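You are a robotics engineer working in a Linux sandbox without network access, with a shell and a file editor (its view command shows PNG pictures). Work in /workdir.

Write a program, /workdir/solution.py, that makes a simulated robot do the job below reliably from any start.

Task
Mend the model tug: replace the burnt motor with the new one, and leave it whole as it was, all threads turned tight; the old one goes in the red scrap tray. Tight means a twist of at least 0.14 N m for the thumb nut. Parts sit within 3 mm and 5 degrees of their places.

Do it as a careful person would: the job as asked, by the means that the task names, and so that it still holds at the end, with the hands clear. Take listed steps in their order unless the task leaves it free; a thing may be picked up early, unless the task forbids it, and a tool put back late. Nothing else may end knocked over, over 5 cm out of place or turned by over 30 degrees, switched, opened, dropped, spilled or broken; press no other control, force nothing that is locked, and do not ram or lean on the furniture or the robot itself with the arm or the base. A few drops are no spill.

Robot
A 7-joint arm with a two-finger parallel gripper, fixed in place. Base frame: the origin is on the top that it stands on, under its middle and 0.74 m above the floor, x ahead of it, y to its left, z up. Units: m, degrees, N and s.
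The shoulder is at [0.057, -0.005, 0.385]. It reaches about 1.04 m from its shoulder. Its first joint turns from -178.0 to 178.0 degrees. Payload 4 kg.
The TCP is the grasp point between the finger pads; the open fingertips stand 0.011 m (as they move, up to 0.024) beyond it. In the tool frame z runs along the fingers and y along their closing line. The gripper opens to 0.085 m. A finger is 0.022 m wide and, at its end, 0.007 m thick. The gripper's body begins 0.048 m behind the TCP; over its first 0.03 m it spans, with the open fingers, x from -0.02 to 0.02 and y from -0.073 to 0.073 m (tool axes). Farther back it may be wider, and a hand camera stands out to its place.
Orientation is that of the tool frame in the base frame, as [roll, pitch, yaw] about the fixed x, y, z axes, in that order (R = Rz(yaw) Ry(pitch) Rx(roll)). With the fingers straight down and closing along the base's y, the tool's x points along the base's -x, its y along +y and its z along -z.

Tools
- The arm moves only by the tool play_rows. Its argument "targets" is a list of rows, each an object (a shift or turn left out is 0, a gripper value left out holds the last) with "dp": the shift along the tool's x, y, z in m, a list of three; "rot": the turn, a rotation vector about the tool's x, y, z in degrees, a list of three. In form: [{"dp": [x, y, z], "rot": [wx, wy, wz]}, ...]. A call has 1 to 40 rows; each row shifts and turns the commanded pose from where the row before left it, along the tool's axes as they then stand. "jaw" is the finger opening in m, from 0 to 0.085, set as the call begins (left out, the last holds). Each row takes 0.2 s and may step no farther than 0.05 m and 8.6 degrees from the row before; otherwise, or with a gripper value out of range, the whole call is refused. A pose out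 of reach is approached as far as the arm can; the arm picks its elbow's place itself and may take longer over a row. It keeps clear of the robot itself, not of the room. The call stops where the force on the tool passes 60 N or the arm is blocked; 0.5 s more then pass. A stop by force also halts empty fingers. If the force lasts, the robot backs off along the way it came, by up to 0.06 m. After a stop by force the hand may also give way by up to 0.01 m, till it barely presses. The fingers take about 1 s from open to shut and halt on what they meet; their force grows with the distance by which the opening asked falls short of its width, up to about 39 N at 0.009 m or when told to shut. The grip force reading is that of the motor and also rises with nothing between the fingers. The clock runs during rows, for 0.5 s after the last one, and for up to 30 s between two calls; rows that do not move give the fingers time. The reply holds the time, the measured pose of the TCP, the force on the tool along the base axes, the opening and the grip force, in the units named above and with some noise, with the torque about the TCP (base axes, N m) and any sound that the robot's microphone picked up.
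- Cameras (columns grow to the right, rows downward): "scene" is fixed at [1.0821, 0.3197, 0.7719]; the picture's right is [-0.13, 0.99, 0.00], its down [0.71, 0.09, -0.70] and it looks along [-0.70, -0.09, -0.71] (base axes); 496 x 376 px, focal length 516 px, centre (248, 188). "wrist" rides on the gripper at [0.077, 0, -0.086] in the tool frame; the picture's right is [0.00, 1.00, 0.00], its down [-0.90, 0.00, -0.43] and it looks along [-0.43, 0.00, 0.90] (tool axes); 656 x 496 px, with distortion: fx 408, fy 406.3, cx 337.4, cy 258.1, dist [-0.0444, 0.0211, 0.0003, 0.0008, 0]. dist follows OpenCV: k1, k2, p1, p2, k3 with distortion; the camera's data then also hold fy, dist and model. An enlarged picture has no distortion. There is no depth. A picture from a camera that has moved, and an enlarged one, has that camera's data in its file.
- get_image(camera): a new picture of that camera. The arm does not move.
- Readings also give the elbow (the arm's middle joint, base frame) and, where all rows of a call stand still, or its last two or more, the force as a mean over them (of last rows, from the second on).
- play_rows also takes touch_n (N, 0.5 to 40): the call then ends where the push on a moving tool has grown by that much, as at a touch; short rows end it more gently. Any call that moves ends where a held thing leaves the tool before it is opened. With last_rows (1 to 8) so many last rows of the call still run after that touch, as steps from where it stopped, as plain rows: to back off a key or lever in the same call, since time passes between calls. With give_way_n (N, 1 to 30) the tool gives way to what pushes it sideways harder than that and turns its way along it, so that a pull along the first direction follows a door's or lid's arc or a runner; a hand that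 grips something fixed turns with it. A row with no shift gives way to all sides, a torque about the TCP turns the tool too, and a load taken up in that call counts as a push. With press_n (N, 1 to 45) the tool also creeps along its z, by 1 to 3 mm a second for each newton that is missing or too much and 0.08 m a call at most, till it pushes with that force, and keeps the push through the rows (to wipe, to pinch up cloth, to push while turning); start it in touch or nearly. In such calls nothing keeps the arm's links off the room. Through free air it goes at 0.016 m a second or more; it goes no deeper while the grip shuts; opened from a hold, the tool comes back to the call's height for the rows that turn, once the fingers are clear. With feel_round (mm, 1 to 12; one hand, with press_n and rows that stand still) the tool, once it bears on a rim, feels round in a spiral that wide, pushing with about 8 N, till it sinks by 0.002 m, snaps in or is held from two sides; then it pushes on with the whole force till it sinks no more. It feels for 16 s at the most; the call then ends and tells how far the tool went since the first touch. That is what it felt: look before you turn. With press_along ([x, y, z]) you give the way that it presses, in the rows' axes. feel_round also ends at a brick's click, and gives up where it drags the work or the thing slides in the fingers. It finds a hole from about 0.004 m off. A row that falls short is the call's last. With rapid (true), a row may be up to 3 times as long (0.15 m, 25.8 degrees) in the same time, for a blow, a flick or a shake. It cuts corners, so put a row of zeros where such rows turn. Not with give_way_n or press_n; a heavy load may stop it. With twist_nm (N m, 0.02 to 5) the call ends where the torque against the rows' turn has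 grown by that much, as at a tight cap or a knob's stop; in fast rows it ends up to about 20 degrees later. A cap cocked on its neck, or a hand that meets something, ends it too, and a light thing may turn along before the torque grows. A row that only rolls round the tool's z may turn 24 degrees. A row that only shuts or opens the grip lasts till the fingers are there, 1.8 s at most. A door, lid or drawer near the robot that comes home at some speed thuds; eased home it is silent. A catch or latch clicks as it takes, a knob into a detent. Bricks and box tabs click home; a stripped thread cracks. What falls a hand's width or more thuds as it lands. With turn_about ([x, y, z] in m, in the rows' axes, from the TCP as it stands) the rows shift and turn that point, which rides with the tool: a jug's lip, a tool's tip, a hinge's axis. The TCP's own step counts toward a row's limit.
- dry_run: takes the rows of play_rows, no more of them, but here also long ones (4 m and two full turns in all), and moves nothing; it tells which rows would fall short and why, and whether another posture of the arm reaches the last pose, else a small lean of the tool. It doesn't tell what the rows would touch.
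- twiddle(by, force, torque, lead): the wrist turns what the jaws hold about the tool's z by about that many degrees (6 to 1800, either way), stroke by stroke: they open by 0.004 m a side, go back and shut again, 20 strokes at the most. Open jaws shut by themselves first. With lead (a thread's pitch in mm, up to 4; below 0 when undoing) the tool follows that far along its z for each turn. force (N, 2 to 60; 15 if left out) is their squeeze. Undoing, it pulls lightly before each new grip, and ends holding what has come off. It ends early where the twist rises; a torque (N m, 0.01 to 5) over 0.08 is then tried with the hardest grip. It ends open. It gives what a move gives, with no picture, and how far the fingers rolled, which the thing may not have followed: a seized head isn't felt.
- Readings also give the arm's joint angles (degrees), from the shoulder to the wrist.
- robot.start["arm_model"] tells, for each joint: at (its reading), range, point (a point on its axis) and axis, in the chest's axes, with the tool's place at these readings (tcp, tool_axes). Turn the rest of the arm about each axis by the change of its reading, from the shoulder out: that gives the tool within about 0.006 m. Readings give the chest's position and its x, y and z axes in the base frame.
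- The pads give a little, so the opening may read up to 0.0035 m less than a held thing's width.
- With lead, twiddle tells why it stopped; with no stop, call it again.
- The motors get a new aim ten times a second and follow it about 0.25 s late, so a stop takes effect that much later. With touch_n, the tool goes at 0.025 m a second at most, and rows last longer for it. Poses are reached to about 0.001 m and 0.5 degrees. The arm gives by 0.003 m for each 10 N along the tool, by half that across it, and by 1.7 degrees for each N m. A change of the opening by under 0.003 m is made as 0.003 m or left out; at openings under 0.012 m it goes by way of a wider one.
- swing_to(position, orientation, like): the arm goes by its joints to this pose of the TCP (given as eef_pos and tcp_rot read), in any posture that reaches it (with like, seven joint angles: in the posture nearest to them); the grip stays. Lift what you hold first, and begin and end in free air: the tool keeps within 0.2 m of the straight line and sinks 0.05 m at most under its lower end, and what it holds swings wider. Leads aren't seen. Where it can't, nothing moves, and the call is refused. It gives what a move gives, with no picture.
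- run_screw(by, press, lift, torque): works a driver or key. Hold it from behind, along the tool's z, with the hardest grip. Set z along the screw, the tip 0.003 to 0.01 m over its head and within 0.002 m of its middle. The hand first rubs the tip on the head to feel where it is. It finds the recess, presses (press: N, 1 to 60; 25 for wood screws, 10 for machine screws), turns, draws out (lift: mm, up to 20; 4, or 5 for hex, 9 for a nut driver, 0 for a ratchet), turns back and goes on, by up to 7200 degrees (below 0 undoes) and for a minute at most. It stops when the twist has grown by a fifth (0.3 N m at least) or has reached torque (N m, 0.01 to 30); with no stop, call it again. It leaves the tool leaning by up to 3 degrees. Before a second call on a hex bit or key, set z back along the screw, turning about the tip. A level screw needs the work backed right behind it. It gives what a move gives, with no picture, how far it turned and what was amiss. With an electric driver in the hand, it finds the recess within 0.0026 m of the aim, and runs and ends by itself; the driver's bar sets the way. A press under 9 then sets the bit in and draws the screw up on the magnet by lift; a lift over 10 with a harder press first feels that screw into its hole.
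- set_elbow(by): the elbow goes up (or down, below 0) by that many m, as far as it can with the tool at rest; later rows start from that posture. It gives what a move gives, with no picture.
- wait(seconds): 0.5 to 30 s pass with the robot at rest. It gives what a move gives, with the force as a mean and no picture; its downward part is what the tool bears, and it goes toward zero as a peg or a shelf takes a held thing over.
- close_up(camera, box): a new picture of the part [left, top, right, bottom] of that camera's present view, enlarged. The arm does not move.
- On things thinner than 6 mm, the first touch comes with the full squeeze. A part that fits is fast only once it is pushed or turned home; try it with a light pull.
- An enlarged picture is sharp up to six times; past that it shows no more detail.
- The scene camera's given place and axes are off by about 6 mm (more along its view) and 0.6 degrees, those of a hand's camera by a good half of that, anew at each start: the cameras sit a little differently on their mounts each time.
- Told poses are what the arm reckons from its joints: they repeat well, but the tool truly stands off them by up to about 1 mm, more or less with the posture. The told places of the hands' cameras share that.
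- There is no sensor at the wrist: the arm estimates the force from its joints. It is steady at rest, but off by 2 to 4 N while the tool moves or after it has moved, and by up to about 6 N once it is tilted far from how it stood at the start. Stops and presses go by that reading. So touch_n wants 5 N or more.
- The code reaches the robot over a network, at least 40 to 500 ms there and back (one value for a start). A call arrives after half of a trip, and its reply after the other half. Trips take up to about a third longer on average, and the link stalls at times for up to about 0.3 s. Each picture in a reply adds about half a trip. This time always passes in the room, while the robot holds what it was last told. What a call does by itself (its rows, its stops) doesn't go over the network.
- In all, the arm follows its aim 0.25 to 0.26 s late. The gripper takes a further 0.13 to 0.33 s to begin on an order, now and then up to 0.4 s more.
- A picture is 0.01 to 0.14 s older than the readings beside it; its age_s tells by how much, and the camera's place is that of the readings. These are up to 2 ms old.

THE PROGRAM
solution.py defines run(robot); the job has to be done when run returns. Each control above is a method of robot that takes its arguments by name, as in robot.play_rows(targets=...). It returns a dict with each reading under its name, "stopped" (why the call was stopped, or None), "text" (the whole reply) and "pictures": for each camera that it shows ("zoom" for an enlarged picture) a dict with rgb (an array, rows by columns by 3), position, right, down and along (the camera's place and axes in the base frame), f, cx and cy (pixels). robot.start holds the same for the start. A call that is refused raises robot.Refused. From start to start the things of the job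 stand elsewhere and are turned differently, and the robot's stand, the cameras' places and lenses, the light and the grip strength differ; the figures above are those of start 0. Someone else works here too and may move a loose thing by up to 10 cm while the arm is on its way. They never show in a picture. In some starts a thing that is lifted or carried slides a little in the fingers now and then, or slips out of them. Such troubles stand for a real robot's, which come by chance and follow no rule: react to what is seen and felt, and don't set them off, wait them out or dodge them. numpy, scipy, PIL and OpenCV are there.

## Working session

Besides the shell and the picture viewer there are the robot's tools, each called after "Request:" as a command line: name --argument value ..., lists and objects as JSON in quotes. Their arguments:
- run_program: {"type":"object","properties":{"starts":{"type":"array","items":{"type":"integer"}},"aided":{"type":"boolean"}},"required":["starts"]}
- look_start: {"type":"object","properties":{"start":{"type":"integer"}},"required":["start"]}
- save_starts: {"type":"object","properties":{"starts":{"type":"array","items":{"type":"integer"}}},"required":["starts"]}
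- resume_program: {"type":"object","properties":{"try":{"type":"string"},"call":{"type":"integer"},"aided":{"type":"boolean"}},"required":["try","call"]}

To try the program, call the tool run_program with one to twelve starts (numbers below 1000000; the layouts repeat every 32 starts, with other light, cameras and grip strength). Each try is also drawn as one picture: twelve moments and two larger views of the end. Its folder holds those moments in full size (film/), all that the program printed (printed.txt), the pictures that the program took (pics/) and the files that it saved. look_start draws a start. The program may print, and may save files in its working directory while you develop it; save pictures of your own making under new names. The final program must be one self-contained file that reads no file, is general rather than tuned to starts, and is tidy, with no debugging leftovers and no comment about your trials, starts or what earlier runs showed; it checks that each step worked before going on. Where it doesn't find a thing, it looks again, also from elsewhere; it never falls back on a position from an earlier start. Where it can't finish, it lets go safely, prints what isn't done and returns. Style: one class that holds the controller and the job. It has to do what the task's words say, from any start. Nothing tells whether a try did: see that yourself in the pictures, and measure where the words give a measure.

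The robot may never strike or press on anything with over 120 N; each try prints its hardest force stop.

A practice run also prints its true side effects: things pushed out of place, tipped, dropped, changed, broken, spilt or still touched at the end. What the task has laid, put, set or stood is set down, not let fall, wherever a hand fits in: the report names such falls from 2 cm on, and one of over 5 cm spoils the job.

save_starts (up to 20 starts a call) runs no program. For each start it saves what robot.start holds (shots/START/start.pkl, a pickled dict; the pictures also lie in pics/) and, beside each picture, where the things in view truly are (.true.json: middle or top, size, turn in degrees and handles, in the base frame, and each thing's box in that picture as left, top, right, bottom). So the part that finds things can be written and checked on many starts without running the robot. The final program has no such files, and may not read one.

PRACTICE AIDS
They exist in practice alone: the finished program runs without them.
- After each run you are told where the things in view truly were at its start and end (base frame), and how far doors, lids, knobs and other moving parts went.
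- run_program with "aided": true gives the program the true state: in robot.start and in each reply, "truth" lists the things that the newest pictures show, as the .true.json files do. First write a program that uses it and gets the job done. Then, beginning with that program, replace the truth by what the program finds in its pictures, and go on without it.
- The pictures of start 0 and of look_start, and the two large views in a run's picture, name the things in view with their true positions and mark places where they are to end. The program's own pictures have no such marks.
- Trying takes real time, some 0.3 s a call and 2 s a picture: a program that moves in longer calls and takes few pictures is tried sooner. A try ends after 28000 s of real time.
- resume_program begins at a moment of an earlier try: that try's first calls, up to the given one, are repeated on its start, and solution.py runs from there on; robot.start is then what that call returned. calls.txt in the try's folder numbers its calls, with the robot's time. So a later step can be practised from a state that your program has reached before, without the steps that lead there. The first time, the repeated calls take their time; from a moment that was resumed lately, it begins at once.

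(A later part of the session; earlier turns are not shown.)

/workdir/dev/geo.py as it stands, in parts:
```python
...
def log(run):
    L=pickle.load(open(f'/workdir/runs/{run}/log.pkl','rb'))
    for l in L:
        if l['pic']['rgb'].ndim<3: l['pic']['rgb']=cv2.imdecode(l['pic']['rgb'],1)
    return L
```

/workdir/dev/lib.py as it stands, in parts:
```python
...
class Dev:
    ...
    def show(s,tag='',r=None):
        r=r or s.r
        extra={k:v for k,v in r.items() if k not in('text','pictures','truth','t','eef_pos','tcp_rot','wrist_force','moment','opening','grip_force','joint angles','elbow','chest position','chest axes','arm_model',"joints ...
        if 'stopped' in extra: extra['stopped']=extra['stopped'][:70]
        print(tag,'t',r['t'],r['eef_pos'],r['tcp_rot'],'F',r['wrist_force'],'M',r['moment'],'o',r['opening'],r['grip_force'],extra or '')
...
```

```bash
cd /workdir; cat dev/lib.py; cat dev/geo.py; cat tools/mk.sh tools/grid.py
```

```text
import numpy as np, cv2, time, json, os
from scipy.spatial.transform import Rotation as Rot
np.set_printoptions(precision=4, suppress=True, linewidth=160)
def down(yaw):
    "tool straight down; tool x toward heading yaw (deg)"
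    return Rot.from_euler('xyz',[180,0,yaw],degrees=True).as_matrix()
class Dev:
    def __init__(s,robot):
        s.robot=robot; s.r=robot.start; s.truth={}
        s.note(robot.start)
        if 'eef_pos' not in robot.start: s.note(robot.wait(seconds=0.5))
    def note(s,r):
        if 'eef_pos' in r:
            s.r=r; s.p=np.array(r['eef_pos']); s.R=Rot.from_euler('xyz',r['tcp_rot'],degrees=True).as_matrix()
        if r.get('truth'):
            s.truth={}
            for t in r['truth']:
                n=t['name']
                while n in s.truth: n+="'"
                s.truth[n]=t
        return r
    def show(s,tag='',r=None):
        r=r or s.r
        extra={k:v for k,v in r.items() if k not in('text','pictures','truth','t','eef_pos','tcp_rot','wrist_force','moment','opening','grip_force','joint angles','elbow','chest position','chest axes','arm_model',"joints allow a turn about the tool's z of") and v is not None and not k.startswith('stopped ')}
        if 'stopped' in extra: extra['stopped']=extra['stopped'][:70]
        print(tag,'t',r['t'],r['eef_pos'],r['tcp_rot'],'F',r['wrist_force'],'M',r['moment'],'o',r['opening'],r['grip_force'],extra or '')
    def rows(s,p,R,step=0.04,turn=8.0):
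        d=np.asarray(p,float)-s.p; w=Rot.from_matrix(s.R.T@R).as_rotvec()
        n=int(max(1,np.ceil(np.linalg.norm(d)/step),np.ceil(np.degrees(np.linalg.norm(w))/turn)))
        out=[]
        for i in range(n):
            Ri=s.R@Rot.from_rotvec(w*i/n).as_matrix()
            out.append({'dp':(Ri.T@d/n).tolist(),'rot':np.degrees(w/n).tolist()})
        return out
    def move(s,p,R=None,step=0.04,turn=8.0,still=0,**kw):
        R=s.R if R is None else R
        rows=s.rows(p,R,step,turn)+[{}]*still
        while rows:
            r=s.note(s.robot.play_rows(targets=rows[:40],**kw)); rows=rows[40:]
            if r['stopped']: break
        return r
    def jaw(s,w,n=1):
        return s.note(s.robot.play_rows(targets=[{}]*n,jaw=w))
    def pic(s,cam='wrist'):
        return s.note(s.robot.get_image(camera=cam))['pictures'][cam]
    def zoom(s,box,cam='wrist'):
        return s.note(s.robot.close_up(camera=cam,box=[int(b) for b in box]))['pictures']['zoom']
    def cam_at(s,eye,target,yaw):
        "tool pose that puts the wrist camera at eye looking at target"
        a=np.asarray(target,float)-eye; a/=np.linalg.norm(a)
        right=np.array([np.sin(np.radians(yaw)),-np.cos(np.radians(yaw)),0.]); right-=a*(right@a); right/=np.linalg.norm(right)
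        dn=np.cross(a,right)
        C=np.array([[0,1,0],[-0.9026,0,-0.4306],[-0.4306,0,0.9026]]).T
        R=np.stack([right,dn,a],1)@C.T
        R=Rot.from_matrix(R).as_matrix()
        return eye-R@np.array([0.077,0,-0.086]),R
    def frame(s,x,y,yaw):
        s.o=np.array([x,y,0.]); s.yaw=yaw; s.T=Rot.from_euler('z',yaw,degrees=True).as_matrix()
    def W(s,x,y,z): return s.o+s.T@np.array([x,y,z])
    def L(s,p): return s.T.T@(np.array(p)-s.o)
    def go(s,x,y,z,a=0,tilt=0,fix=0,**kw):
        R=down(s.yaw+a)@Rot.from_euler('y',tilt,degrees=True).as_matrix()
        r=s.move(s.W(x,y,z),R,**kw)
        for i in range(fix): r=s.move(s.W(x,y,z),R)
        return r
    def home(s,z=0.33):
        j7=s.r['joint angles'][6]; y0=np.degrees(np.arctan2(s.R[1,0],s.R[0,0]))
        az0=np.degrees(np.arctan2(s.p[1],s.p[0])); az=np.degrees(np.arctan2(s.o[1],s.o[0]))
        want=-j7+(az-az0+180)%360-180
        dy=s.yaw-y0; dy+=360*round((want-dy)/360)
        p0=s.p.copy(); p1=s.W(0,0,z)
        for k in (1/3,2/3,1): s.move(p0+(p1-p0)*k,down(y0+dy*k))
    def tr(s,*names):
        for n,t in s.truth.items():
            if not names or any(k in n for k in names):
                print('   ',n,s.L(t.get('centre',t.get('top'))),t['size'],'yaw',t['yaw']-s.yaw,'tilt',t.get('tilt'),t.get('foot_top_z'),{k:v for k,v in t.items() if k not in('name','centre','top','size','yaw','tilt','foot_top_z','box')} or '')
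    def roll(s,deg,dz=0,per=24,**kw):
        n=int(np.ceil(abs(deg)/per))
        return s.note(s.robot.play_rows(targets=[{'dp':[0,0,dz/n],'rot':[0,0,deg/n]}]*n,**kw))
    def j7(s): return s.r['joint angles'][6]
    def a(s): return np.degrees(np.arctan2(s.R[1,0],s.R[0,0]))-s.yaw
import numpy as np, cv2, pickle, json
np.set_printoptions(precision=4, suppress=True, linewidth=160)
def proj(c,P):
    P=np.asarray(P,float); q=(P-np.array(c['position']))@np.array([c['right'],c['down'],c['along']]).T
    x,y=q[...,0]/q[...,2],q[...,1]/q[...,2]
    if 'dist' in c:
        k1,k2,p1,p2,k3=c['dist']; r=x*x+y*y; s=1+r*(k1+r*(k2+r*k3))
        x,y=x*s+2*p1*x*y+p2*(r+2*x*x),y*s+p1*(r+2*y*y)+2*p2*x*y
    return np.stack([c['f']*x+c['cx'],c.get('fy',c['f'])*y+c['cy']],-1)
def ray(c,uv):
    K=np.array([[c['f'],0,c['cx']],[0,c.get('fy',c['f']),c['cy']],[0,0,1]])
    x,y=cv2.undistortPoints(np.array([[uv]],float),K,np.array(c.get('dist',[0]*5),float))[0,0]
    d=x*np.array(c['right'])+y*np.array(c['down'])+np.array(c['along']); return np.array(c['position']),d/np.linalg.norm(d)
def onz(c,uv,z):
    o,d=ray(c,uv); return o+d*(z-o[2])/d[2]
def tri(obs):
    A=np.zeros((3,3)); b=np.zeros(3)
    for c,uv in obs:
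        o,d=ray(c,uv); M=np.eye(3)-np.outer(d,d); A+=M; b+=M@o
    return np.linalg.solve(A,b)
def load(f):
    c=json.load(open(f[:-4]+'.json')); c['rgb']=cv2.imread(f)[...,::-1].copy(); return c
def start(s): return pickle.load(open(f'/workdir/shots/{s}/start.pkl','rb'))
def log(run):
    L=pickle.load(open(f'/workdir/runs/{run}/log.pkl','rb'))
    for l in L:
        if l['pic']['rgb'].ndim<3: l['pic']['rgb']=cv2.imdecode(l['pic']['rgb'],1)
    return L
#!/bin/bash
cat /workdir/dev/lib.py - > /workdir/solution.py
import sys, cv2, numpy as np
out=sys.argv[1]; n=int(sys.argv[2]); sc=float(sys.argv[3]); fs=sys.argv[4:]
ims=[cv2.imread(f) for f in fs]
h=max(i.shape[0] for i in ims); w=max(i.shape[1] for i in ims)
o=[]
for f,i in zip(fs,ims):
    c=np.zeros((h,w,3),np.uint8); c[:i.shape[0],:i.shape[1]]=i
    c=cv2.resize(c,None,fx=sc,fy=sc,interpolation=cv2.INTER_CUBIC if sc>1 else cv2.INTER_AREA)
    cv2.putText(c,f.split('/')[-1][:-4],(3,14),0,0.5,(255,0,255),1)
    o.append(c)
while len(o)%n: o.append(np.zeros_like(o[0]))
cv2.imwrite(out,np.vstack([np.hstack(o[i:i+n]) for i in range(0,len(o),n)]))
```

```bash
cd /workdir; cat solution.py | sed -n 80,260p; for s in 4 53 33; do echo == $s; cat runs/020_start$s/detail.txt | cut -c1-260; done
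```

```text
    def j7(s): return s.r['joint angles'][6]
    def a(s): return np.degrees(np.arctan2(s.R[1,0],s.R[0,0]))-s.yaw
import pickle
LOG=[]
class Lost(Exception): pass
def run(robot):
    d=Dev(robot); h=d.truth['tug deckhouse']; d.frame(*h['centre'][:2],h['yaw'])
    F=open('detail.txt','w')
    def det(*a): print(*a,file=F,flush=True)
    def pic(tag,cam='wrist'):
        p=d.pic(cam); p=dict(p); p['rgb']=cv2.imencode('.png',p['rgb'])[1]; LOG.append(dict(tag=tag,pic=p,p=d.p,R=d.R,o=d.r['opening'],truth=d.truth,j=d.r['joint angles'])); return p
    def where(n,near=None):
        c=[(d.L(t['centre']),(t['yaw']-d.yaw+180)%360-180,t['tilt']) for k,t in d.truth.items() if k.strip("'")==n]
        if not c: return None
        return min(c,key=lambda w:np.linalg.norm(w[0]-near)) if near is not None else c[0]
    def go(*a,**k):
        r=d.go(*a,**k)
        if r['stopped'] and 'changed by as much' not in r['stopped']: print('STOP',r['t'],d.L(d.p),r['stopped'][:90],r['opening']); 
        if d.held and r['opening']<d.held-0.004: raise Lost()
        return r
    d.held=0
    def rel(tag,n):
        pic(tag); w=where(n,d.L(d.p))
        if w is None: return None
        q=d.R.T@(d.W(*w[0])-d.p); det(tag,(q*1000).round(0),round(w[1]-d.a()),w[2],d.r['opening'])
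        return q,w[2]
    spec={'tug deckhouse':(0.085,0.058,0,0.019),'thumb nut':(0.036,0.0205,0,0.019),'blue motor clamp':(0.06,0.044,0,0.019),'new motor':(0.04,0.024,0.006,0.019),'burnt motor':(0.04,0.024,0.006,0.019)}
    def take(n,near):
        jaw,w,dx,dz=spec[n]; near=np.array(near,float)
        for k in range(3):
            go(near[0]-0.02,near[1],0.18,jaw=jaw); pic('look '+n); m=where(n,near)
            if m is None: pic('look','scene'); m=where(n,near)
            if np.linalg.norm(m[0]-near)>0.006: print('found',n,near,'->',m)
            if m[2]>12 and n!='thumb nut': raise SystemExit
            a=0 if 'nut' in n else m[1]; x=m[0][0]+dx*np.cos(np.radians(a)); y=m[0][1]+dx*np.sin(np.radians(a)); a=(a+90)%180-90; z=m[0][2]+dz; near=m[0]
            go(x,y,0.18,a=a); go(x,y,z+(0.06 if 'house' in n else 0.035),a=a); pic('pre '+n); m2=where(n,near)
            if m2 is None or np.linalg.norm(m2[0]-near)>0.003: print('moved',n,m,m2); go(x,y,0.18,a=a); near=near if m2 is None else m2[0]; continue
            go(x,y,z,a=a,step=0.02,fix=1); d.jaw(0); d.held=w; d.q0=rel('grip '+n,n); go(x,y,0.175,a=a,step=0.02); return
        raise SystemExit
    def put(n,x,y,z,a=0):
        jaw,w,dx,dz=spec[n]
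        go(x,y,0.175,a=a); q=rel('over '+n,n); go(x,y,z+dz+(0.055 if 'house' in n and z>0.05 else 0.028),a=a,step=0.03); q=rel('low '+n,n)
        if q is not None and d.q0 is not None and (np.abs(q[0]-d.q0[0]).max()>0.0017 or q[1]>1): print('slid',n,((q[0]-d.q0[0])*1000).round(0),q[1])
        if q is not None:
            e=q[0][0]-(-dx*(1 if abs((where(n,d.L(d.p))[1]-a+180)%360-180)<90 else -1)); 
            if abs(e)>0.0012: x-=e
            dz=q[0][2]
        go(x,y,d.L(d.p)[2],a=a,fix=1); r=go(x,y,z+dz-0.006,a=a,step=0.003,touch_n=10); rel('set '+n,n); det('  z',d.p[2]-z-dz)
        if abs(d.p[2]-z-dz)>0.003: print('bad set',n,d.p[2]-z-dz)
        d.held=0
    def away(n): d.jaw(spec[n][0]); d.move([d.p[0],d.p[1],0.18])
    def shift(n,src,dst,held=False):
        for k in range(3):
            try:
                if not held: take(n,src)
                held=False; put(n,*dst); return
            except Lost:
                d.held=0; at=d.L(d.p); snd=d.r.get('sound'); d.note(robot.wait(seconds=2)); pic('lost '+n); pic('lost','scene'); m=where(n,at)
                print('LOST',n,'at',at,snd,'now',m, where('yellow funnel') if 'house' in n else '', where('tug wheelhouse') if 'house' in n else ''); 
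                if m is None: raise SystemExit
                src=m[0]; away(n)
    S=[(0.04,0.013),(-0.04,-0.013)]
    try:
        d.home(0.32); pic('high'); pic('scene','scene'); m0=where('new motor')
        for a in (0,-80,80): d.go(0,0,0.215,a=a); pic('closed')
        shift('tug deckhouse',(0,0,0.102),(0.11,-0.15,0.04)); away('tug deckhouse')
        for a in (80,-80,0): d.go(0,0,0.165,a=a); pic('open')
        NP=[(0.01,-0.11,0.017),(0.01,-0.17,0.017)]; CP=(-0.08,-0.17,0.014)
        for (x,y),np_ in zip(S,NP):
            go(x,y,0.16,jaw=0.034); d.roll(157.5); a=d.a(); go(x,y,0.129,a=a,fix=1,step=0.015); pic('nut at')
            for i in range(7):
                if i: d.jaw(0.031); d.roll(315)
                d.jaw(0); d.roll(-315,dz=-0.315/360)
            r=d.move(d.p+[0,0,0.01],step=0.003,touch_n=8)
            if r['stopped']: print('nut stuck'); raise SystemExit
            d.held=0.0205; d.q0=rel('grip nut','thumb nut'); d.move([d.p[0],d.p[1],0.175]); d.roll(d.a()%360 if d.a()%360<200 else d.a())
            shift('thumb nut',None,np_,held=True); away('thumb nut')
        shift('blue motor clamp',(0,0,0.099),CP); away('blue motor clamp')
        shift('burnt motor',(-0.006,0,0.085),(0.235,0.05,0.024)); away('burnt motor'); pic('tray')
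        for a in (0,): d.go(-0.02,0,0.16,a=a); pic('bed')
        shift('new motor',m0[0],(0,0,0.085)); away('new motor'); d.go(-0.02,0,0.16); pic('bed motor')
        shift('blue motor clamp',CP,(0,0,0.099)); away('blue motor clamp'); d.go(-0.02,0,0.16); pic('bed clamp')
        for (x,y),np_ in zip(S,NP):
            shift('thumb nut',np_,(x,y,0.116)); y0=where('thumb nut',d.L(d.p))[1]
            d.roll(135,dz=0.0004)
            z=d.p[2]; r=d.move(d.p+[0,0,0.005],step=0.002,touch_n=8); det('pull',r['stopped'] is not None,d.p[2]-z,r['wrist_force']); 
            if not r['stopped']: print('not engaged')
            d.move([d.p[0],d.p[1],z])
            for i in range(6):
                d.jaw(0.031); d.roll(-315 if i else -292.5); d.go(x,y,max(0.129,0.135-0.000875*(i+1)),a=d.a()); d.jaw(0); d.roll(315,dz=0.0004)
            pic('run'); det('rundown',y0,where('thumb nut',d.L(d.p))); d.jaw(0.034); d.move([d.p[0],d.p[1],0.16]); d.roll(-180)
        for rnd in range(4):
            x,y=S[(rnd+1)%2]; go(x,y,0.16,a=0); d.roll(-150); go(x,y,0.129,a=d.a(),fix=1); d.jaw(0); pic('tight'); y0=where('thumb nut',d.L(d.p))[1]; seq=[]; low=False; rises=0
            for i in range(20):
                r=d.roll(15); o=r['opening']; seq.append((round(o*1000,1),r['moment'][2]))
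                if 'sound' in r: print('SOUND',r['sound'])
                if o<0.0209: low=True
                elif o>0.0214 and low: low=False; rises+=1
                if rises==2: break
            pic('tight'); det('tight',rnd,(y0-where('thumb nut',d.L(d.p))[1]+30)%360-30,seq,where('blue motor clamp'))
            d.jaw(0.034); d.move([d.p[0],d.p[1],0.16])
        d.go(0,0,0.165); pic('open')
        shift('tug deckhouse',(0.11,-0.15,0.04),(0,0,0.102)); away('tug deckhouse'); d.go(0,0,0.215); pic('closed')
    except SystemExit: print('gave up',d.r['t'])
    finally:
        pickle.dump(LOG,open('log.pkl','wb'))
== 4
grip tug deckhouse [-0. -0. 19.] 0 0 0.0581
over tug deckhouse [-0.  1. 18.] 0 0 0.0581
low tug deckhouse [-1. -0. 19.] 0 1 0.0581
set tug deckhouse [ 0.  0. 19.] 0 0 0.0581
  z -0.00039645320186299654
grip nut [ 1.  1. 22.] -112 0 0.0203
over thumb nut [ 2.  1. 22.] -113 0 0.0203
low thumb nut [ 2.  1. 22.] -113 0 0.0203
set thumb nut [ 3.  0. 22.] -113 0 0.0203
  z 0.00020286775570746776
grip nut [ 1.  0. 23.] -113 0 0.0203
over thumb nut [ 3.  1. 22.] -113 0 0.0203
low thumb nut [ 2. -0. 22.] -113 0 0.0203
set thumb nut [ 3.  0. 22.] -113 0 0.0203
  z 6.785864246346834e-06
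grip blue motor clamp [-1.  1. 19.] 0 0 0.0441
over blue motor clamp [-1.  1. 19.] 0 0 0.0441
low blue motor clamp [ 0.  0. 19.] 0 0 0.0441
set blue motor clamp [-1.  0. 19.] 0 0 0.0441
  z -0.0002002345167875369
grip burnt motor [-6.  0. 20.] 0 0 0.0242
over burnt motor [-6. -1. 19.] 0 0 0.0242
low burnt motor [-7. -0. 19.] 0 1 0.0242
set burnt motor [-7. -1. 19.] 0 1 0.0242
  z -7.772481168432516e-05
grip new motor [-7.  1. 20.] 0 0 0.0242
over new motor [-6. -0. 19.] 0 3 0.0242
low new motor [-5. -0. 18.] 0 3 0.0242
set new motor [-5.  0. 19.] 0 3 0.0242
  z 0.0008918207798653439
grip blue motor clamp [-0.  1. 19.] 0 0 0.0441
over blue motor clamp [ 1.  1. 19.] 0 0 0.0441
low blue motor clamp [-0. -0. 20.] 0 0 0.0441
set blue motor clamp [ 0.  0. 19.] 0 0 0.0441
  z -0.0004994899208192426
grip thumb nut [ 0.  0. 19.] -113 0 0.0203
over thumb nut [-0. -0. 19.] -112 0 0.0203
low thumb nut [-1. -0. 18.] -113 0 0.0203
set thumb nut [-0. -0. 19.] -113 0 0.0203
  z 0.0005008501196465988
pull True 0.0 [-4.7, 0.3, 2.9]
rundown -113.0 (array([0.04 , 0.014, 0.11 ]), 22.0, 0)
grip thumb nut [ 0.  0. 17.] -113 1 0.0203
over thumb nut [ 1.  1. 18.] -113 1 0.0203
low thumb nut [ 0. -0. 17.] -112 1 0.0203
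set thumb nut [ 1.  1. 18.] -112 0 0.0203
  z 0.0006001325067046988
pull True 0.0 [-0.4, 1.3, -0.4]
rundown -112.0 (array([-0.04 , -0.012,  0.11 ]), 20.0, 0)
tight 0 212.0 [(21.8, 0.17), (21.8, 0.15), (21.8, 0.01), (21.8, 0.12), (21.8, 0.04), (21.5, 0.03), (21.5, 0.13), (21.5, -0.01), (21.5, 0.11), (21.5, 0.13), (21.5, 0.07), (20.3, 0.04), (20.3, 0.23), (20.3, 0.3), (20.7, 0.43), (21.5, 0.4), (21.5, 0.27), (20.3, -
tight 1 140.0 [(20.3, 0.04), (20.3, 0.23), (20.3, 0.32), (20.3, 0.33), (20.3, 0.26), (20.3, 0.22), (20.3, 0.18), (20.3, 0.41), (20.3, 0.45), (20.7, 0.4), (21.5, 0.49), (21.8, 0.28), (20.7, 0.04), (21.1, 0.43), (21.8, 0.16)] (array([0.   , 0.   , 0.099]), 0.0, 
tight 2 0.0 [(21.1, 0.27), (21.8, 0.18), (20.7, -0.21), (21.1, 0.34), (21.8, 0.18), (20.7, -0.04), (21.1, 0.36), (21.8, 0.29)] (array([0.   , 0.   , 0.099]), 0.0, 0)
tight 3 1.0 [(20.7, -0.11), (21.1, 0.44), (21.8, 0.17), (20.7, -0.18), (21.1, 0.33), (21.8, 0.14)] (array([0.   , 0.   , 0.099]), 0.0, 0)
grip tug deckhouse [ 0.  1. 19.] 0 0 0.0581
over tug deckhouse [ 0.  0. 20.] 0 0 0.0581
low tug deckhouse [ 0. -1. 19.] 0 0 0.0581
set tug deckhouse [ 0.  0. 19.] 0 0 0.0581
  z -0.00010186014322973239
== 53
grip tug deckhouse [ 0. -0. 19.] 0 0 0.0581
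over tug deckhouse [ 0.  0. 19.] 0 1 0.0581
low tug deckhouse [-0.  0. 19.] 0 1 0.0581
set tug deckhouse [ 1.  0. 19.] 0 0 0.0581
  z 9.931597952190369e-05
grip nut [ 1. -0. 23.] 248 0 0.0203
over thumb nut [-0.  1. 23.] -112 1 0.0203
low thumb nut [-1.  0. 22.] -112 0 0.0203
set thumb nut [ 0. -0. 23.] -112 0 0.0203
  z 0.0003977126422352491
grip nut [ 1.  0. 22.] 248 0 0.0203
over thumb nut [ 1.  1. 22.] -113 1 0.0203
low thumb nut [ 1.  0. 21.] -113 0 0.0203
set thumb nut [ 1.  0. 22.] -113 0 0.0203
  z 0.00040625812702127853
grip blue motor clamp [-0. -1. 18.] 0 0 0.0441
over blue motor clamp [-1.  0. 18.] 0 1 0.0441
low blue motor clamp [-0. -0. 19.] 0 0 0.0441
set blue motor clamp [-1. -0. 18.] 0 0 0.0441
  z -0.00010136505339319868
grip burnt motor [-6.  0. 19.] 0 0 0.0242
over burnt motor [-5. -0. 19.] 0 1 0.0242
low burnt motor [-5. -0. 18.] 0 1 0.0242
set burnt motor [-5.  0. 20.] 0 1 0.0242
  z 0.0012717306749527105
grip new motor [-6.  0. 19.] 0 0 0.0242
over new motor [-7. -0. 20.] 0 0 0.0242
low new motor [-6.  0. 19.] 0 0 0.0242
set new motor [-7. -0. 19.] 0 0 0.0242
  z -0.00011053404583078602
grip blue motor clamp [-1.  0. 20.] 0 0 0.0441
over blue motor clamp [-0. -0. 20.] 0 0 0.0441
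low blue motor clamp [-1.  0. 19.] 0 0 0.0441
set blue motor clamp [-1.  0. 19.] 0 0 0.0441
  z -0.00010269097226175625
grip thumb nut [-0.  1. 19.] -113 0 0.0199
over thumb nut [-1. -0. 18.] -112 1 0.0199
low thumb nut [-0. -0. 18.] -112 1 0.0199
set thumb nut [-1.  0. 18.] -112 0 0.0199
  z 0.00029936254735815973
pull True 0.0 [-0.4, 0.4, 0.8]
rundown -112.0 (array([0.0396, 0.0141, 0.11  ]), 24.0, 0)
grip thumb nut [ 0.  0. 18.] -113 0 0.0199
over thumb nut [-0. -0. 17.] -113 0 0.0199
low thumb nut [-0. -1. 18.] -113 0 0.0199
set thumb nut [ 1. -0. 17.] -113 0 0.0199
  z -0.00010225760992878252
pull True 0.0 [-0.9, 0.2, 1.8]
rundown -113.0 (array([-0.0403, -0.012 ,  0.11  ]), 24.0, 0)
tight 0 222.0 [(21.5, 0.01), (21.5, -0.2), (20.3, -0.07), (20.3, -0.09), (20.3, -0.08), (20.3, 0.02), (20.3, -0.06), (20.3, -0.1), (20.3, -0.06), (20.3, 0.1), (20.3, 0.27), (20.3, 0.11), (20.3, 0.09), (20.3, 0.35), (20.7, 0.42), (21.5, 0.35), (21.5, 0.13), (20
tight 1 145.0 [(20.3, -0.03), (20.3, -0.04), (20.3, 0.1), (20.3, 0.12), (20.3, 0.11), (20.3, 0.09), (20.3, 0.16), (20.3, 0.28), (20.3, 0.38), (20.7, 0.45), (21.1, 0.35), (21.8, 0.14), (21.1, -0.05), (20.7, 0.24), (21.8, 0.22)] (array([-0.0014,  0.    ,  0.099 
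tight 2 1.0 [(20.7, 0.34), (21.8, 0.17), (21.5, -0.08), (20.7, 0.42), (21.8, 0.17)] (array([-0.0014,  0.    ,  0.099 ]), 0.0, 0)
tight 3 2.0 [(21.1, -0.01), (20.7, 0.46), (21.8, -0.07), (21.1, 0.04), (20.7, 0.58), (21.5, 0.2)] (array([-0.0007, -0.0007,  0.099 ]), -1.0, 0)
grip tug deckhouse [-1.  0. 19.] 0 0 0.0581
over tug deckhouse [-1.  0. 20.] 0 0 0.0581
low tug deckhouse [-0.  0. 19.] 0 0 0.0581
set tug deckhouse [-1.  1. 19.] 0 0 0.0581
  z 0.00030027520800622945
== 33
grip tug deckhouse [ 1.  1. 20.] 0 0 0.058
over tug deckhouse [-0. -0. 20.] 0 0 0.058
low tug deckhouse [-0. -1. 20.] 0 0 0.058
set tug deckhouse [-0. -0. 20.] 0 0 0.058
  z -0.00039827750929090355
grip nut [ 1.  0. 22.] -113 0 0.0205
over thumb nut [ 0.  1. 22.] -113 0 0.0205
low thumb nut [ 0. -1. 23.] -113 0 0.0205
set thumb nut [ 1. -0. 22.] -113 0 0.0205
  z -0.0004022786449814353
grip nut [ 0.  0. 22.] -112 0 0.0205
over thumb nut [-1.  0. 24.] -112 0 0.0205
low thumb nut [ 0.  0. 22.] -113 0 0.0205
set thumb nut [ 0.  0. 23.] -112 0 0.0205
  z 0.00010035440206267177
grip blue motor clamp [ 1.  0. 19.] 0 0 0.044
over blue motor clamp [-0.  1. 20.] 0 1 0.044
low blue motor clamp [ 1.  0. 19.] 0 0 0.044
set blue motor clamp [-0. -0. 19.] 0 0 0.044
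  z 1.993864844306026e-06
grip burnt motor [-4.  0. 19.] 0 0 0.0239
over burnt motor [-5. -0. 19.] 0 0 0.0239
low burnt motor [-5. -1. 19.] 0 0 0.0239
set burnt motor [-5.  0. 19.] 0 0 0.0239
  z -0.00030706196766908805
grip new motor [-7.  0. 19.] 0 0 0.0239
grip new motor [-5.  0. 19.] 0 0 0.0239
over new motor [-5.  0. 19.] 0 0 0.0239
low new motor [-5.  1. 19.] 0 1 0.0239
set new motor [-5.  0. 19.] 0 0 0.0239
  z 2.4489462213915514e-06
grip blue motor clamp [ 0. -0. 20.] 0 0 0.044
over blue motor clamp [ 0. -0. 19.] 0 0 0.044
low blue motor clamp [ 1. -0. 20.] 0 0 0.044
set blue motor clamp [ 0.  0. 19.] 0 0 0.044
  z -0.0003000000000000086
grip thumb nut [ 1.  0. 19.] -112 0 0.0205
over thumb nut [ 1.  0. 19.] -113 0 0.0205
low thumb nut [ 1. -0. 19.] -112 1 0.0205
set thumb nut [ 1.  0. 19.] -113 0 0.0205
  z -9.742588783947723e-05
pull True -0.00010000000000001674 [2.8, 0.7, -3.2]
rundown -113.0 (array([0.039, 0.014, 0.11 ]), 23.0, 0)
grip thumb nut [-0. -0. 19.] -112 0 0.0205
over thumb nut [-1. -0. 19.] -112 0 0.0205
low thumb nut [-0. -0. 20.] -112 1 0.0205
set thumb nut [ 0.  0. 19.] -112 0 0.0205
  z -0.0002022057873463795
pull True 0.0 [-0.1, -3.0, -3.9]
rundown -112.0 (array([-0.041, -0.012,  0.11 ]), 26.0, 0)
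tight 0 235.0 [(21.1, 0.07), (20.5, 0.11), (20.5, 0.06), (20.5, 0.07), (20.5, 0.08), (20.5, 0.08), (20.5, 0.07), (20.5, 0.11), (20.5, 0.02), (20.5, 0.02), (20.5, 0.02), (20.5, 0.12), (20.5, 0.32), (20.5, 0.4), (20.8, 0.48), (21.7, 0.4), (22.0, 0.34), (20.8, 0.
tight 1 132.0 [(20.5, 0.06), (20.5, 0.04), (20.5, 0.1), (20.5, 0.2), (20.5, 0.27), (20.5, 0.25), (20.5, 0.4), (20.5, 0.25), (20.8, 0.36), (20.8, 0.48), (22.0, 0.28), (21.1, -0.05), (20.8, 0.5), (21.7, 0.37)] (array([0.   , 0.   , 0.099]), -1.0, 0)
tight 2 0.0 [(21.1, -0.01), (21.1, 0.48), (22.0, 0.05), (21.1, -0.08), (21.1, 0.57), (22.0, 0.23), (21.1, 0.12), (21.1, 0.47), (22.0, 0.22), (21.1, -0.05), (21.1, 0.47), (22.0, 0.17), (21.1, -0.13), (21.1, 0.43), (22.0, 0.18), (21.1, 0.04), (21.1, 0.57), (22.0
tight 3 2.0 [(20.5, 0.21), (21.7, 0.35), (21.7, 0.09), (20.5, 0.07), (21.7, 0.31)] (array([0.   , 0.   , 0.099]), -1.0, 0)
grip tug deckhouse [ 0.  0. 19.] 0 0 0.058
over tug deckhouse [-1.  0. 18.] 0 0 0.058
low tug deckhouse [ 0.  0. 19.] 0 0 0.058
set tug deckhouse [-0.  0. 19.] 0 0 0.058
  z 0.007198472218353565
```

View /workdir/start0/pics/000_scene.png

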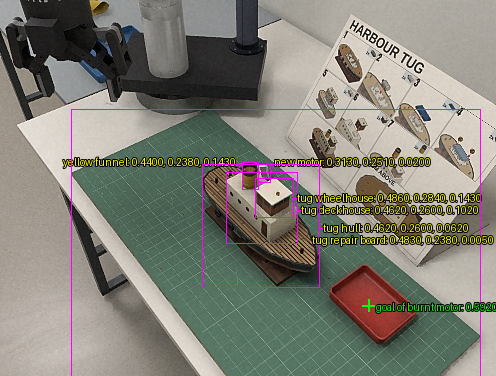

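```bash
cd /workdir; for s in 41 43 50 44 68 48; do echo == $s; cat runs/020_start$s/printed.txt | cut -c1-220 | head -24; done; ls runs/020_start41
```

```text
== 41
slid tug deckhouse [-0. -0.  8.] 2
bad set burnt motor 0.03184690432182922
moved new motor (array([-0.208,  0.11 ,  0.02 ]), -20.0, 0) (array([-0.255,  0.076,  0.02 ]), -20.0, 0)
found new motor [-0.255  0.076  0.02 ] -> (array([-0.282,  0.057,  0.02 ]), -19.0, 0)
LOST new motor at [-0.2768  0.0557  0.1755] None now (array([-0.282,  0.057,  0.02 ]), -19.0, 0)  
LOST new motor at [-0.2763  0.0547  0.1752] None now (array([-0.282,  0.057,  0.02 ]), -19.0, 0)  
LOST new motor at [-0.2773  0.0552  0.1755] None now (array([-0.282,  0.057,  0.02 ]), -19.0, 0)  
bad set blue motor clamp -0.0056974146497888005
STOP 377.7 [ 0.0111 -0.1107  0.1182] stopped in row 5: the held thing left the tool; the commanded pose is now the measured one 0.0
LOST thumb nut at [ 0.0111 -0.1107  0.1182] None now (array([ 0.013, -0.146,  0.017]), 123.0, 180)  
STOP 391.6 [ 0.0122 -0.1434  0.0757] stopped in row 3: the held thing left the tool; the commanded pose is now the measured one 0.0
LOST thumb nut at [ 0.0122 -0.1434  0.0757] None now (array([ 0.01 , -0.138,  0.017]), 117.0, 180)  
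STOP 402.0 [ 0.0108 -0.139   0.0394] stopped in row 1: the force on the tool passed its limit at 60 N (the readings are from af 0.0372
slid thumb nut [-1. -0.  0.] 179
bad set thumb nut -0.005304703121770858
not engaged
bad set tug deckhouse 0.007104001520871317
== 43
LOST new motor at [-0.2421 -0.0672  0.1755] None now (array([-0.246, -0.072,  0.02 ]), 44.0, 0)  
LOST new motor at [-0.2413 -0.0684  0.1755] None now (array([-0.246, -0.072,  0.02 ]), 44.0, 0)  
LOST new motor at [-0.241  -0.0689  0.1761] None now (array([-0.246, -0.072,  0.02 ]), 44.0, 0)  
bad set blue motor clamp -0.005597936366312988
STOP 577.9 [ 0.0077 -0.1684  0.1754] stopped in row 7: the held thing left the tool; the commanded pose is now the measured one 0.0
LOST thumb nut at [ 0.0077 -0.1684  0.1754] None now (array([-0.002, -0.179,  0.02 ]), -40.0, 90)  
slid thumb nut [-1.  1. -0.] 90
bad set thumb nut 0.008598807665717401
not engaged
== 50
bad set burnt motor 0.02635526419359662
bad set new motor 0.004717058066430774
bad set blue motor clamp 0.0048979616605576565
bad set thumb nut 0.011707684971954027
not engaged
Traceback (most recent call last):
  File "solution.py", line 179, in run
    pic('tight'); det('tight',rnd,(y0-where('thumb nut',d.L(d.p))[1]+30)%360-30,seq,where('blue motor clamp'))
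                                      ~~~~~~~~~~~~~~~~~~~~~~~~~~~^^^
TypeError: 'NoneType' object is not subscriptable
== 44
bad set tug deckhouse 0.007797688183272158
== 68
STOP 274.9 [ 0.0107 -0.1728  0.0481] stopped in row 9: the held thing left the tool; the commanded pose is now the measured one 0.0
LOST thumb nut at [ 0.0107 -0.1728  0.0481] None now (array([ 0.011, -0.168,  0.017]), -112.0, 0)  
bad set tug deckhouse 0.030804724680776472
== 48
bad set new motor 0.00532992610961067
bad set blue motor clamp 0.004698993342514592
bad set thumb nut 0.012699749036063836
not engaged
Traceback (most recent call last):
  File "solution.py", line 172, in run
    x,y=S[(rnd+1)%2]; go(x,y,0.16,a=0); d.roll(-150); go(x,y,0.129,a=d.a(),fix=1); d.jaw(0); pic('tight'); y0=where('thumb nut',d.L(d.p))[1]; seq=[]; low=False; rises=0
                                                                                                              ~~~~~~~~~~~~~~~~~~~~~~~~~~~^^^
TypeError: 'NoneType' object is not subscriptable
calls.txt
detail.txt
film
film.png
log.pkl
pics
printed.txt
solution.py
```

```bash
cd /workdir; cat > /tmp/a.py <<'E'
import sys; sys.path.insert(0,'dev')
from geo import *
for s in (4,53,33,44,68,48,50):
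    L=log(f'020_start{s}'); print('==',s)
    h0=None
    for i,l in enumerate(L):
        t=l['truth'].get('tug hull')
        if t is None: continue
        c=np.array(t['centre']); y=t['yaw']
        if h0 is None: h0=(c,y); last=(c,y); continue
        if np.linalg.norm(c-last[0])>0.0015 or abs(y-last[1])>=1:
            print('  ',i,L[i-1]['tag'],'->',l['tag'],((c-h0[0])*1000).round(0),y-h0[1]); last=(c,y)
E
python3 /tmp/a.py
```

```text
== 4
== 53
   73 tight -> tight [0. 0. 0.] -1.0
== 33
   63 set thumb nut -> run [0. 1. 0.] 1.0
   70 set thumb nut -> run [-1.  1.  0.] 0.0
   74 tight -> tight [-1.  0.  0.] -1.0
== 44
   58 set thumb nut -> run [0. 1. 0.] 1.0
   64 low thumb nut -> set thumb nut [0. 0. 0.] 0.0
== 68
   74 tight -> tight [0. 2. 0.] 0.0
   76 tight -> tight [0. 0. 0.] -3.0
   80 tight -> tight [-1. -3.  0.] -5.0
== 48
== 50
```

```bash
cd /workdir; cat > /tmp/a.py <<'E'
import sys; sys.path.insert(0,'dev')
from geo import *
from scipy.spatial.transform import Rotation as Rot
for s in (4,53,33,44,68,41):
    L=log(f'020_start{s}'); print('==',s)
    t0=L[0]['truth']['tug deckhouse']; o=np.array(t0['centre']); yaw=t0['yaw']; T=Rot.from_euler('z',yaw,degrees=True).as_matrix()
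    for l in L[-5:]:
        out=[]
        for n in ('tug deckhouse','tug hull'):
            t=l['truth'].get(n)
            if t: out.append((n,(T.T@(np.array(t['centre'])-o)*1000).round(1),t['yaw']-yaw,t['tilt']))
        print(l['tag'],(T.T@(l['p']-o)*1000).round(1),out)
E
python3 /tmp/a.py; tail -12 runs/020_start44/calls.txt | cut -c1-300
```

```text
== 4
grip tug deckhouse [ 111.8 -153.2  -43. ] [('tug deckhouse', array([ 112., -154.,  -62.]), 0.0, 0), ('tug hull', array([  0.,   1., -40.]), 0.0, 0)]
over tug deckhouse [ 0.9  0.2 72.7] [('tug deckhouse', array([ 1.,  0., 53.]), 0.0, 0), ('tug hull', array([  0.,   1., -40.]), 0.0, 0)]
low tug deckhouse [-0.5 -0.6 73.4] [('tug deckhouse', array([ 0.,  0., 54.]), 0.0, 0), ('tug hull', array([  0.,   1., -40.]), 0.0, 0)]
set tug deckhouse [ 0.8  0.5 19.3] [('tug deckhouse', array([1., 0., 0.]), 0.0, 0), ('tug hull', array([  0.,   1., -40.]), 0.0, 0)]
closed [  0.2  -0.7 112.8] [('tug deckhouse', array([0., 0., 0.]), 0.0, 0), ('tug hull', array([  0.,   1., -40.]), 0.0, 0)]
== 53
grip tug deckhouse [ 113.1 -150.6  -42.6] [('tug deckhouse', array([ 112.4, -150.6,  -62. ]), 0.0, 0), ('tug hull', array([  0.,   0., -40.]), -1.0, 0)]
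over tug deckhouse [ 0.5  0.8 72.9] [('tug deckhouse', array([-0.7,  0.7, 53. ]), 0.0, 0), ('tug hull', array([  0.,   0., -40.]), -1.0, 0)]
low tug deckhouse [ 1.  -0.6 73.2] [('tug deckhouse', array([ 0.7, -0.7, 54. ]), 0.0, 0), ('tug hull', array([  0.,   0., -40.]), -1.0, 0)]
set tug deckhouse [-0.1 -0.1 19.5] [('tug deckhouse', array([-0.7, -0.7,  0. ]), 0.0, 0), ('tug hull', array([  0.,   0., -40.]), -1.0, 0)]
closed [  0.4  -0.  112.9] [('tug deckhouse', array([-0.7,  0.7,  0. ]), -1.0, 0), ('tug hull', array([  0.,   0., -40.]), -1.0, 0)]
== 33
grip tug deckhouse [ 110.9 -148.6  -43. ] [('tug deckhouse', array([ 111., -149.,  -62.]), 0.0, 0), ('tug hull', array([  0.,  -1., -40.]), -1.0, 0)]
over tug deckhouse [-0.4  0.2 73.2] [('tug deckhouse', array([-1.,  0., 55.]), 0.0, 0), ('tug hull', array([  0.,  -1., -40.]), -1.0, 0)]
low tug deckhouse [-0.3  0.  73.6] [('tug deckhouse', array([ 0.,  0., 55.]), 0.0, 0), ('tug hull', array([  0.,  -1., -40.]), -1.0, 0)]
set tug deckhouse [ 0.1 -0.5 25.8] [('tug deckhouse', array([ 0., -1.,  7.]), 0.0, 0), ('tug hull', array([  0.,  -1., -40.]), -1.0, 0)]
closed [  0.1  -0.1 112.6] [('tug deckhouse', array([-1., -1.,  0.]), -1.0, 0), ('tug hull', array([  0.,  -1., -40.]), -1.0, 0)]
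== 44
grip tug deckhouse [ 111.  -151.   -42.8] [('tug deckhouse', array([ 111., -151.,  -62.]), 0.0, 0), ('tug hull', array([  0.,   1., -40.]), 0.0, 0)]
over tug deckhouse [-0.8 -0.2 73.8] [('tug deckhouse', array([-1.,  0., 54.]), 0.0, 0), ('tug hull', array([  0.,   1., -40.]), 0.0, 0)]
low tug deckhouse [-0.3 -0.4 73.1] [('tug deckhouse', array([-1., -1., 54.]), 0.0, 0), ('tug hull', array([  0.,   1., -40.]), 0.0, 0)]
set tug deckhouse [ 0.9 -0.7 26.9] [('tug deckhouse', array([ 1., -1.,  8.]), 0.0, 0), ('tug hull', array([  0.,   1., -40.]), 0.0, 0)]
closed [  0.5  -0.2 113. ] [('tug deckhouse', array([-1.,  1.,  0.]), 0.0, 0), ('tug hull', array([  0.,   1., -40.]), 0.0, 0)]
== 68
grip tug deckhouse [ 111.8 -150.9  -43.3] [('tug deckhouse', array([ 112., -151.,  -62.]), 0.0, 0), ('tug hull', array([ -1.,  -3., -40.]), -5.0, 0)]
over tug deckhouse [ 0.2  0.2 72.7] [('tug deckhouse', array([ 1.,  0., 54.]), 0.0, 0), ('tug hull', array([ -1.,  -3., -40.]), -5.0, 0)]
low tug deckhouse [ 0.4 -0.3 73.5] [('tug deckhouse', array([ 1.,  0., 55.]), 0.0, 0), ('tug hull', array([ -1.,  -3., -40.]), -5.0, 0)]
set tug deckhouse [ 1.7 -0.6 49.3] [('tug deckhouse', array([ 2.,  0., 31.]), 0.0, 1), ('tug hull', array([ -1.,  -3., -40.]), -5.0, 0)]
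closed [  0.1  -0.1 111.8] [('tug deckhouse', array([ 5., -4.,  4.]), -4.0, 4), ('tug hull', array([ -1.,  -3., -40.]), -5.0, 0)]
== 41
grip tug deckhouse [ 109.5 -150.   -42.7] [('tug deckhouse', array([ 110., -150.,  -62.]), 0.0, 0), ('tug hull', array([ -0.,   1., -40.]), 0.0, 0)]
over tug deckhouse [-0.   0.5 72.7] [('tug deckhouse', array([ 1.,  0., 53.]), 0.0, 0), ('tug hull', array([ -0.,   1., -40.]), 0.0, 0)]
low tug deckhouse [-0.1 -0.  73.5] [('tug deckhouse', array([ 1.,  0., 54.]), -1.0, 0), ('tug hull', array([ -0.,   1., -40.]), 0.0, 0)]
set tug deckhouse [ 0.6  0.4 26.6] [('tug deckhouse', array([2., 0., 7.]), 0.0, 2), ('tug hull', array([ -0.,   1., -40.]), 0.0, 0)]
closed [  0.2  -0.2 112.9] [('tug deckhouse', array([-1.,  1.,  0.]), 0.0, 0), ('tug hull', array([ -0.,   1., -40.]), 0.0, 0)]
420 639.1 s play_rows
421 639.2 s get_image
422 640.0 s play_rows
423 640.1 s get_image
424 640.9 s play_rows
425 641.7 s play_rows
426 646.1 s play_rows
427 646.2 s get_image
428 647.8 s play_rows
429 648.8 s play_rows
430 649.5 s play_rows
431 649.6 s get_image
```

```bash
cd /workdir; cat > tools/show.py <<'E'
import sys; sys.path.insert(0,'/workdir/dev')
from geo import *
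# show.py ncols scale run:idx run:idx ...
n=int(sys.argv[1]); sc=float(sys.argv[2]); o=[]; C={}
for a in sys.argv[3:]:
    run,idx=a.split(':')
    if run not in C: C[run]=log(run)
    for i in idx.split(','):
        l=C[run][int(i)]; im=np.ascontiguousarray(l['pic']['rgb'][...,::-1]); c=np.zeros((496,656,3),np.uint8); c[:im.shape[0],:im.shape[1]]=im[:496,:656]
        c=cv2.resize(c,None,fx=sc,fy=sc,interpolation=cv2.INTER_CUBIC if sc>1 else cv2.INTER_AREA)
        cv2.putText(c,f"{run[4:]}:{i} {l['tag']}",(3,14),0,0.5,(255,0,255),1); o.append(c)
while len(o)%n: o.append(np.zeros_like(o[0]))
cv2.imwrite('/workdir/view/a.png',np.vstack([np.hstack(o[i:i+n]) for i in range(0,len(o),n)]))
E
python3 - <<'E'
import sys; sys.path.insert(0,'/workdir/dev')
from geo import *
print([(i,l['tag']) for i,l in enumerate(log('020_start4'))])
E
python3 tools/show.py 3 1 020_start4:0,2,3,7,11,13
```

```text
[(0, 'high'), (1, 'scene'), (2, 'closed'), (3, 'closed'), (4, 'closed'), (5, 'look tug deckhouse'), (6, 'pre tug deckhouse'), (7, 'grip tug deckhouse'), (8, 'over tug deckhouse'), (9, 'low tug deckhouse'), (10, 'set tug deckhouse'), (11, 'open'), (12, 'open'), (13, 'open'), (14, 'nut at'), (15, 'grip nut'), (16, 'over thumb nut'), (17, 'low thumb nut'), (18, 'set thumb nut'), (19, 'nut at'), (20, 'grip nut'), (21, 'over thumb nut'), (22, 'low thumb nut'), (23, 'set thumb nut'), (24, 'look blue motor clamp'), (25, 'pre blue motor clamp'), (26, 'grip blue motor clamp'), (27, 'over blue motor clamp'), (28, 'low blue motor clamp'), (29, 'set blue motor clamp'), (30, 'look burnt motor'), (31, 'pre burnt motor'), (32, 'grip burnt motor'), (33, 'over burnt motor'), (34, 'low burnt motor'), (35, 'set burnt motor'), (36, 'tray'), (37, 'bed'), (38, 'look new motor'), (39, 'pre new motor'), (40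, 'grip new motor'), (41, 'over new motor'), (42, 'low new motor'), (43, 'set new motor'), (44, 'bed motor'), (45, 'look blue motor clamp'), (46, 'pre blue motor clamp'), (47, 'grip blue motor clamp'), (48, 'over blue motor clamp'), (49, 'low blue motor clamp'), (50, 'set blue motor clamp'), (51, 'bed clamp'), (52, 'look thumb nut'), (53, 'pre thumb nut'), (54, 'grip thumb nut'), (55, 'over thumb nut'), (56, 'low thumb nut'), (57, 'set thumb nut'), (58, 'run'), (59, 'look thumb nut'), (60, 'pre thumb nut'), (61, 'grip thumb nut'), (62, 'over thumb nut'), (63, 'low thumb nut'), (64, 'set thumb nut'), (65, 'run'), (66, 'tight'), (67, 'tight'), (68, 'tight'), (69, 'tight'), (70, 'tight'), (71, 'tight'), (72, 'tight'), (73, 'tight'), (74, 'open'), (75, 'look tug deckhouse'), (76, 'pre tug deckhouse'), (77, 'grip tug deckhouse'), (78, 'over tug deckhouse'), (79, 'low tug deckhouse'), (80, 'set tug deckhouse'), (81, 'closed')]
```

View /workdir/view/a.png

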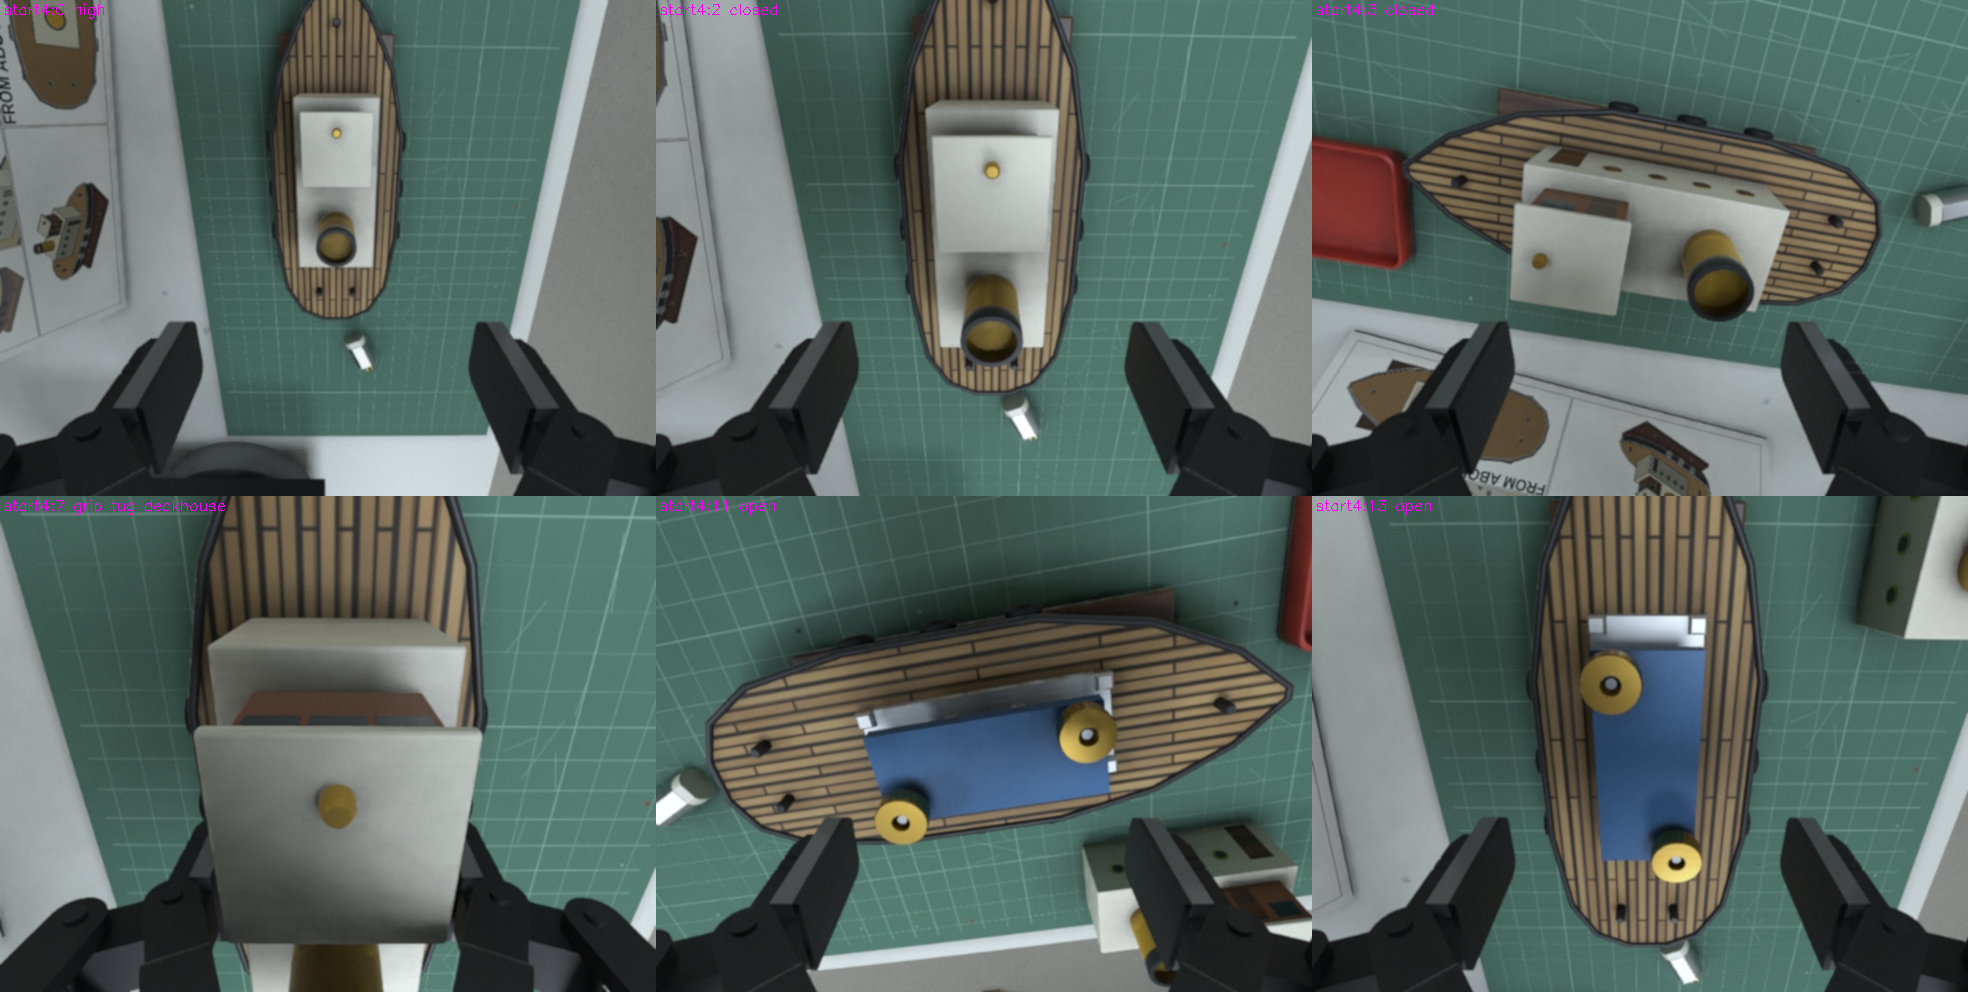

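```bash
cd /workdir; python3 tools/show.py 3 1 020_start4:14,30,37,40,49,56
```

```text
(no output)
```

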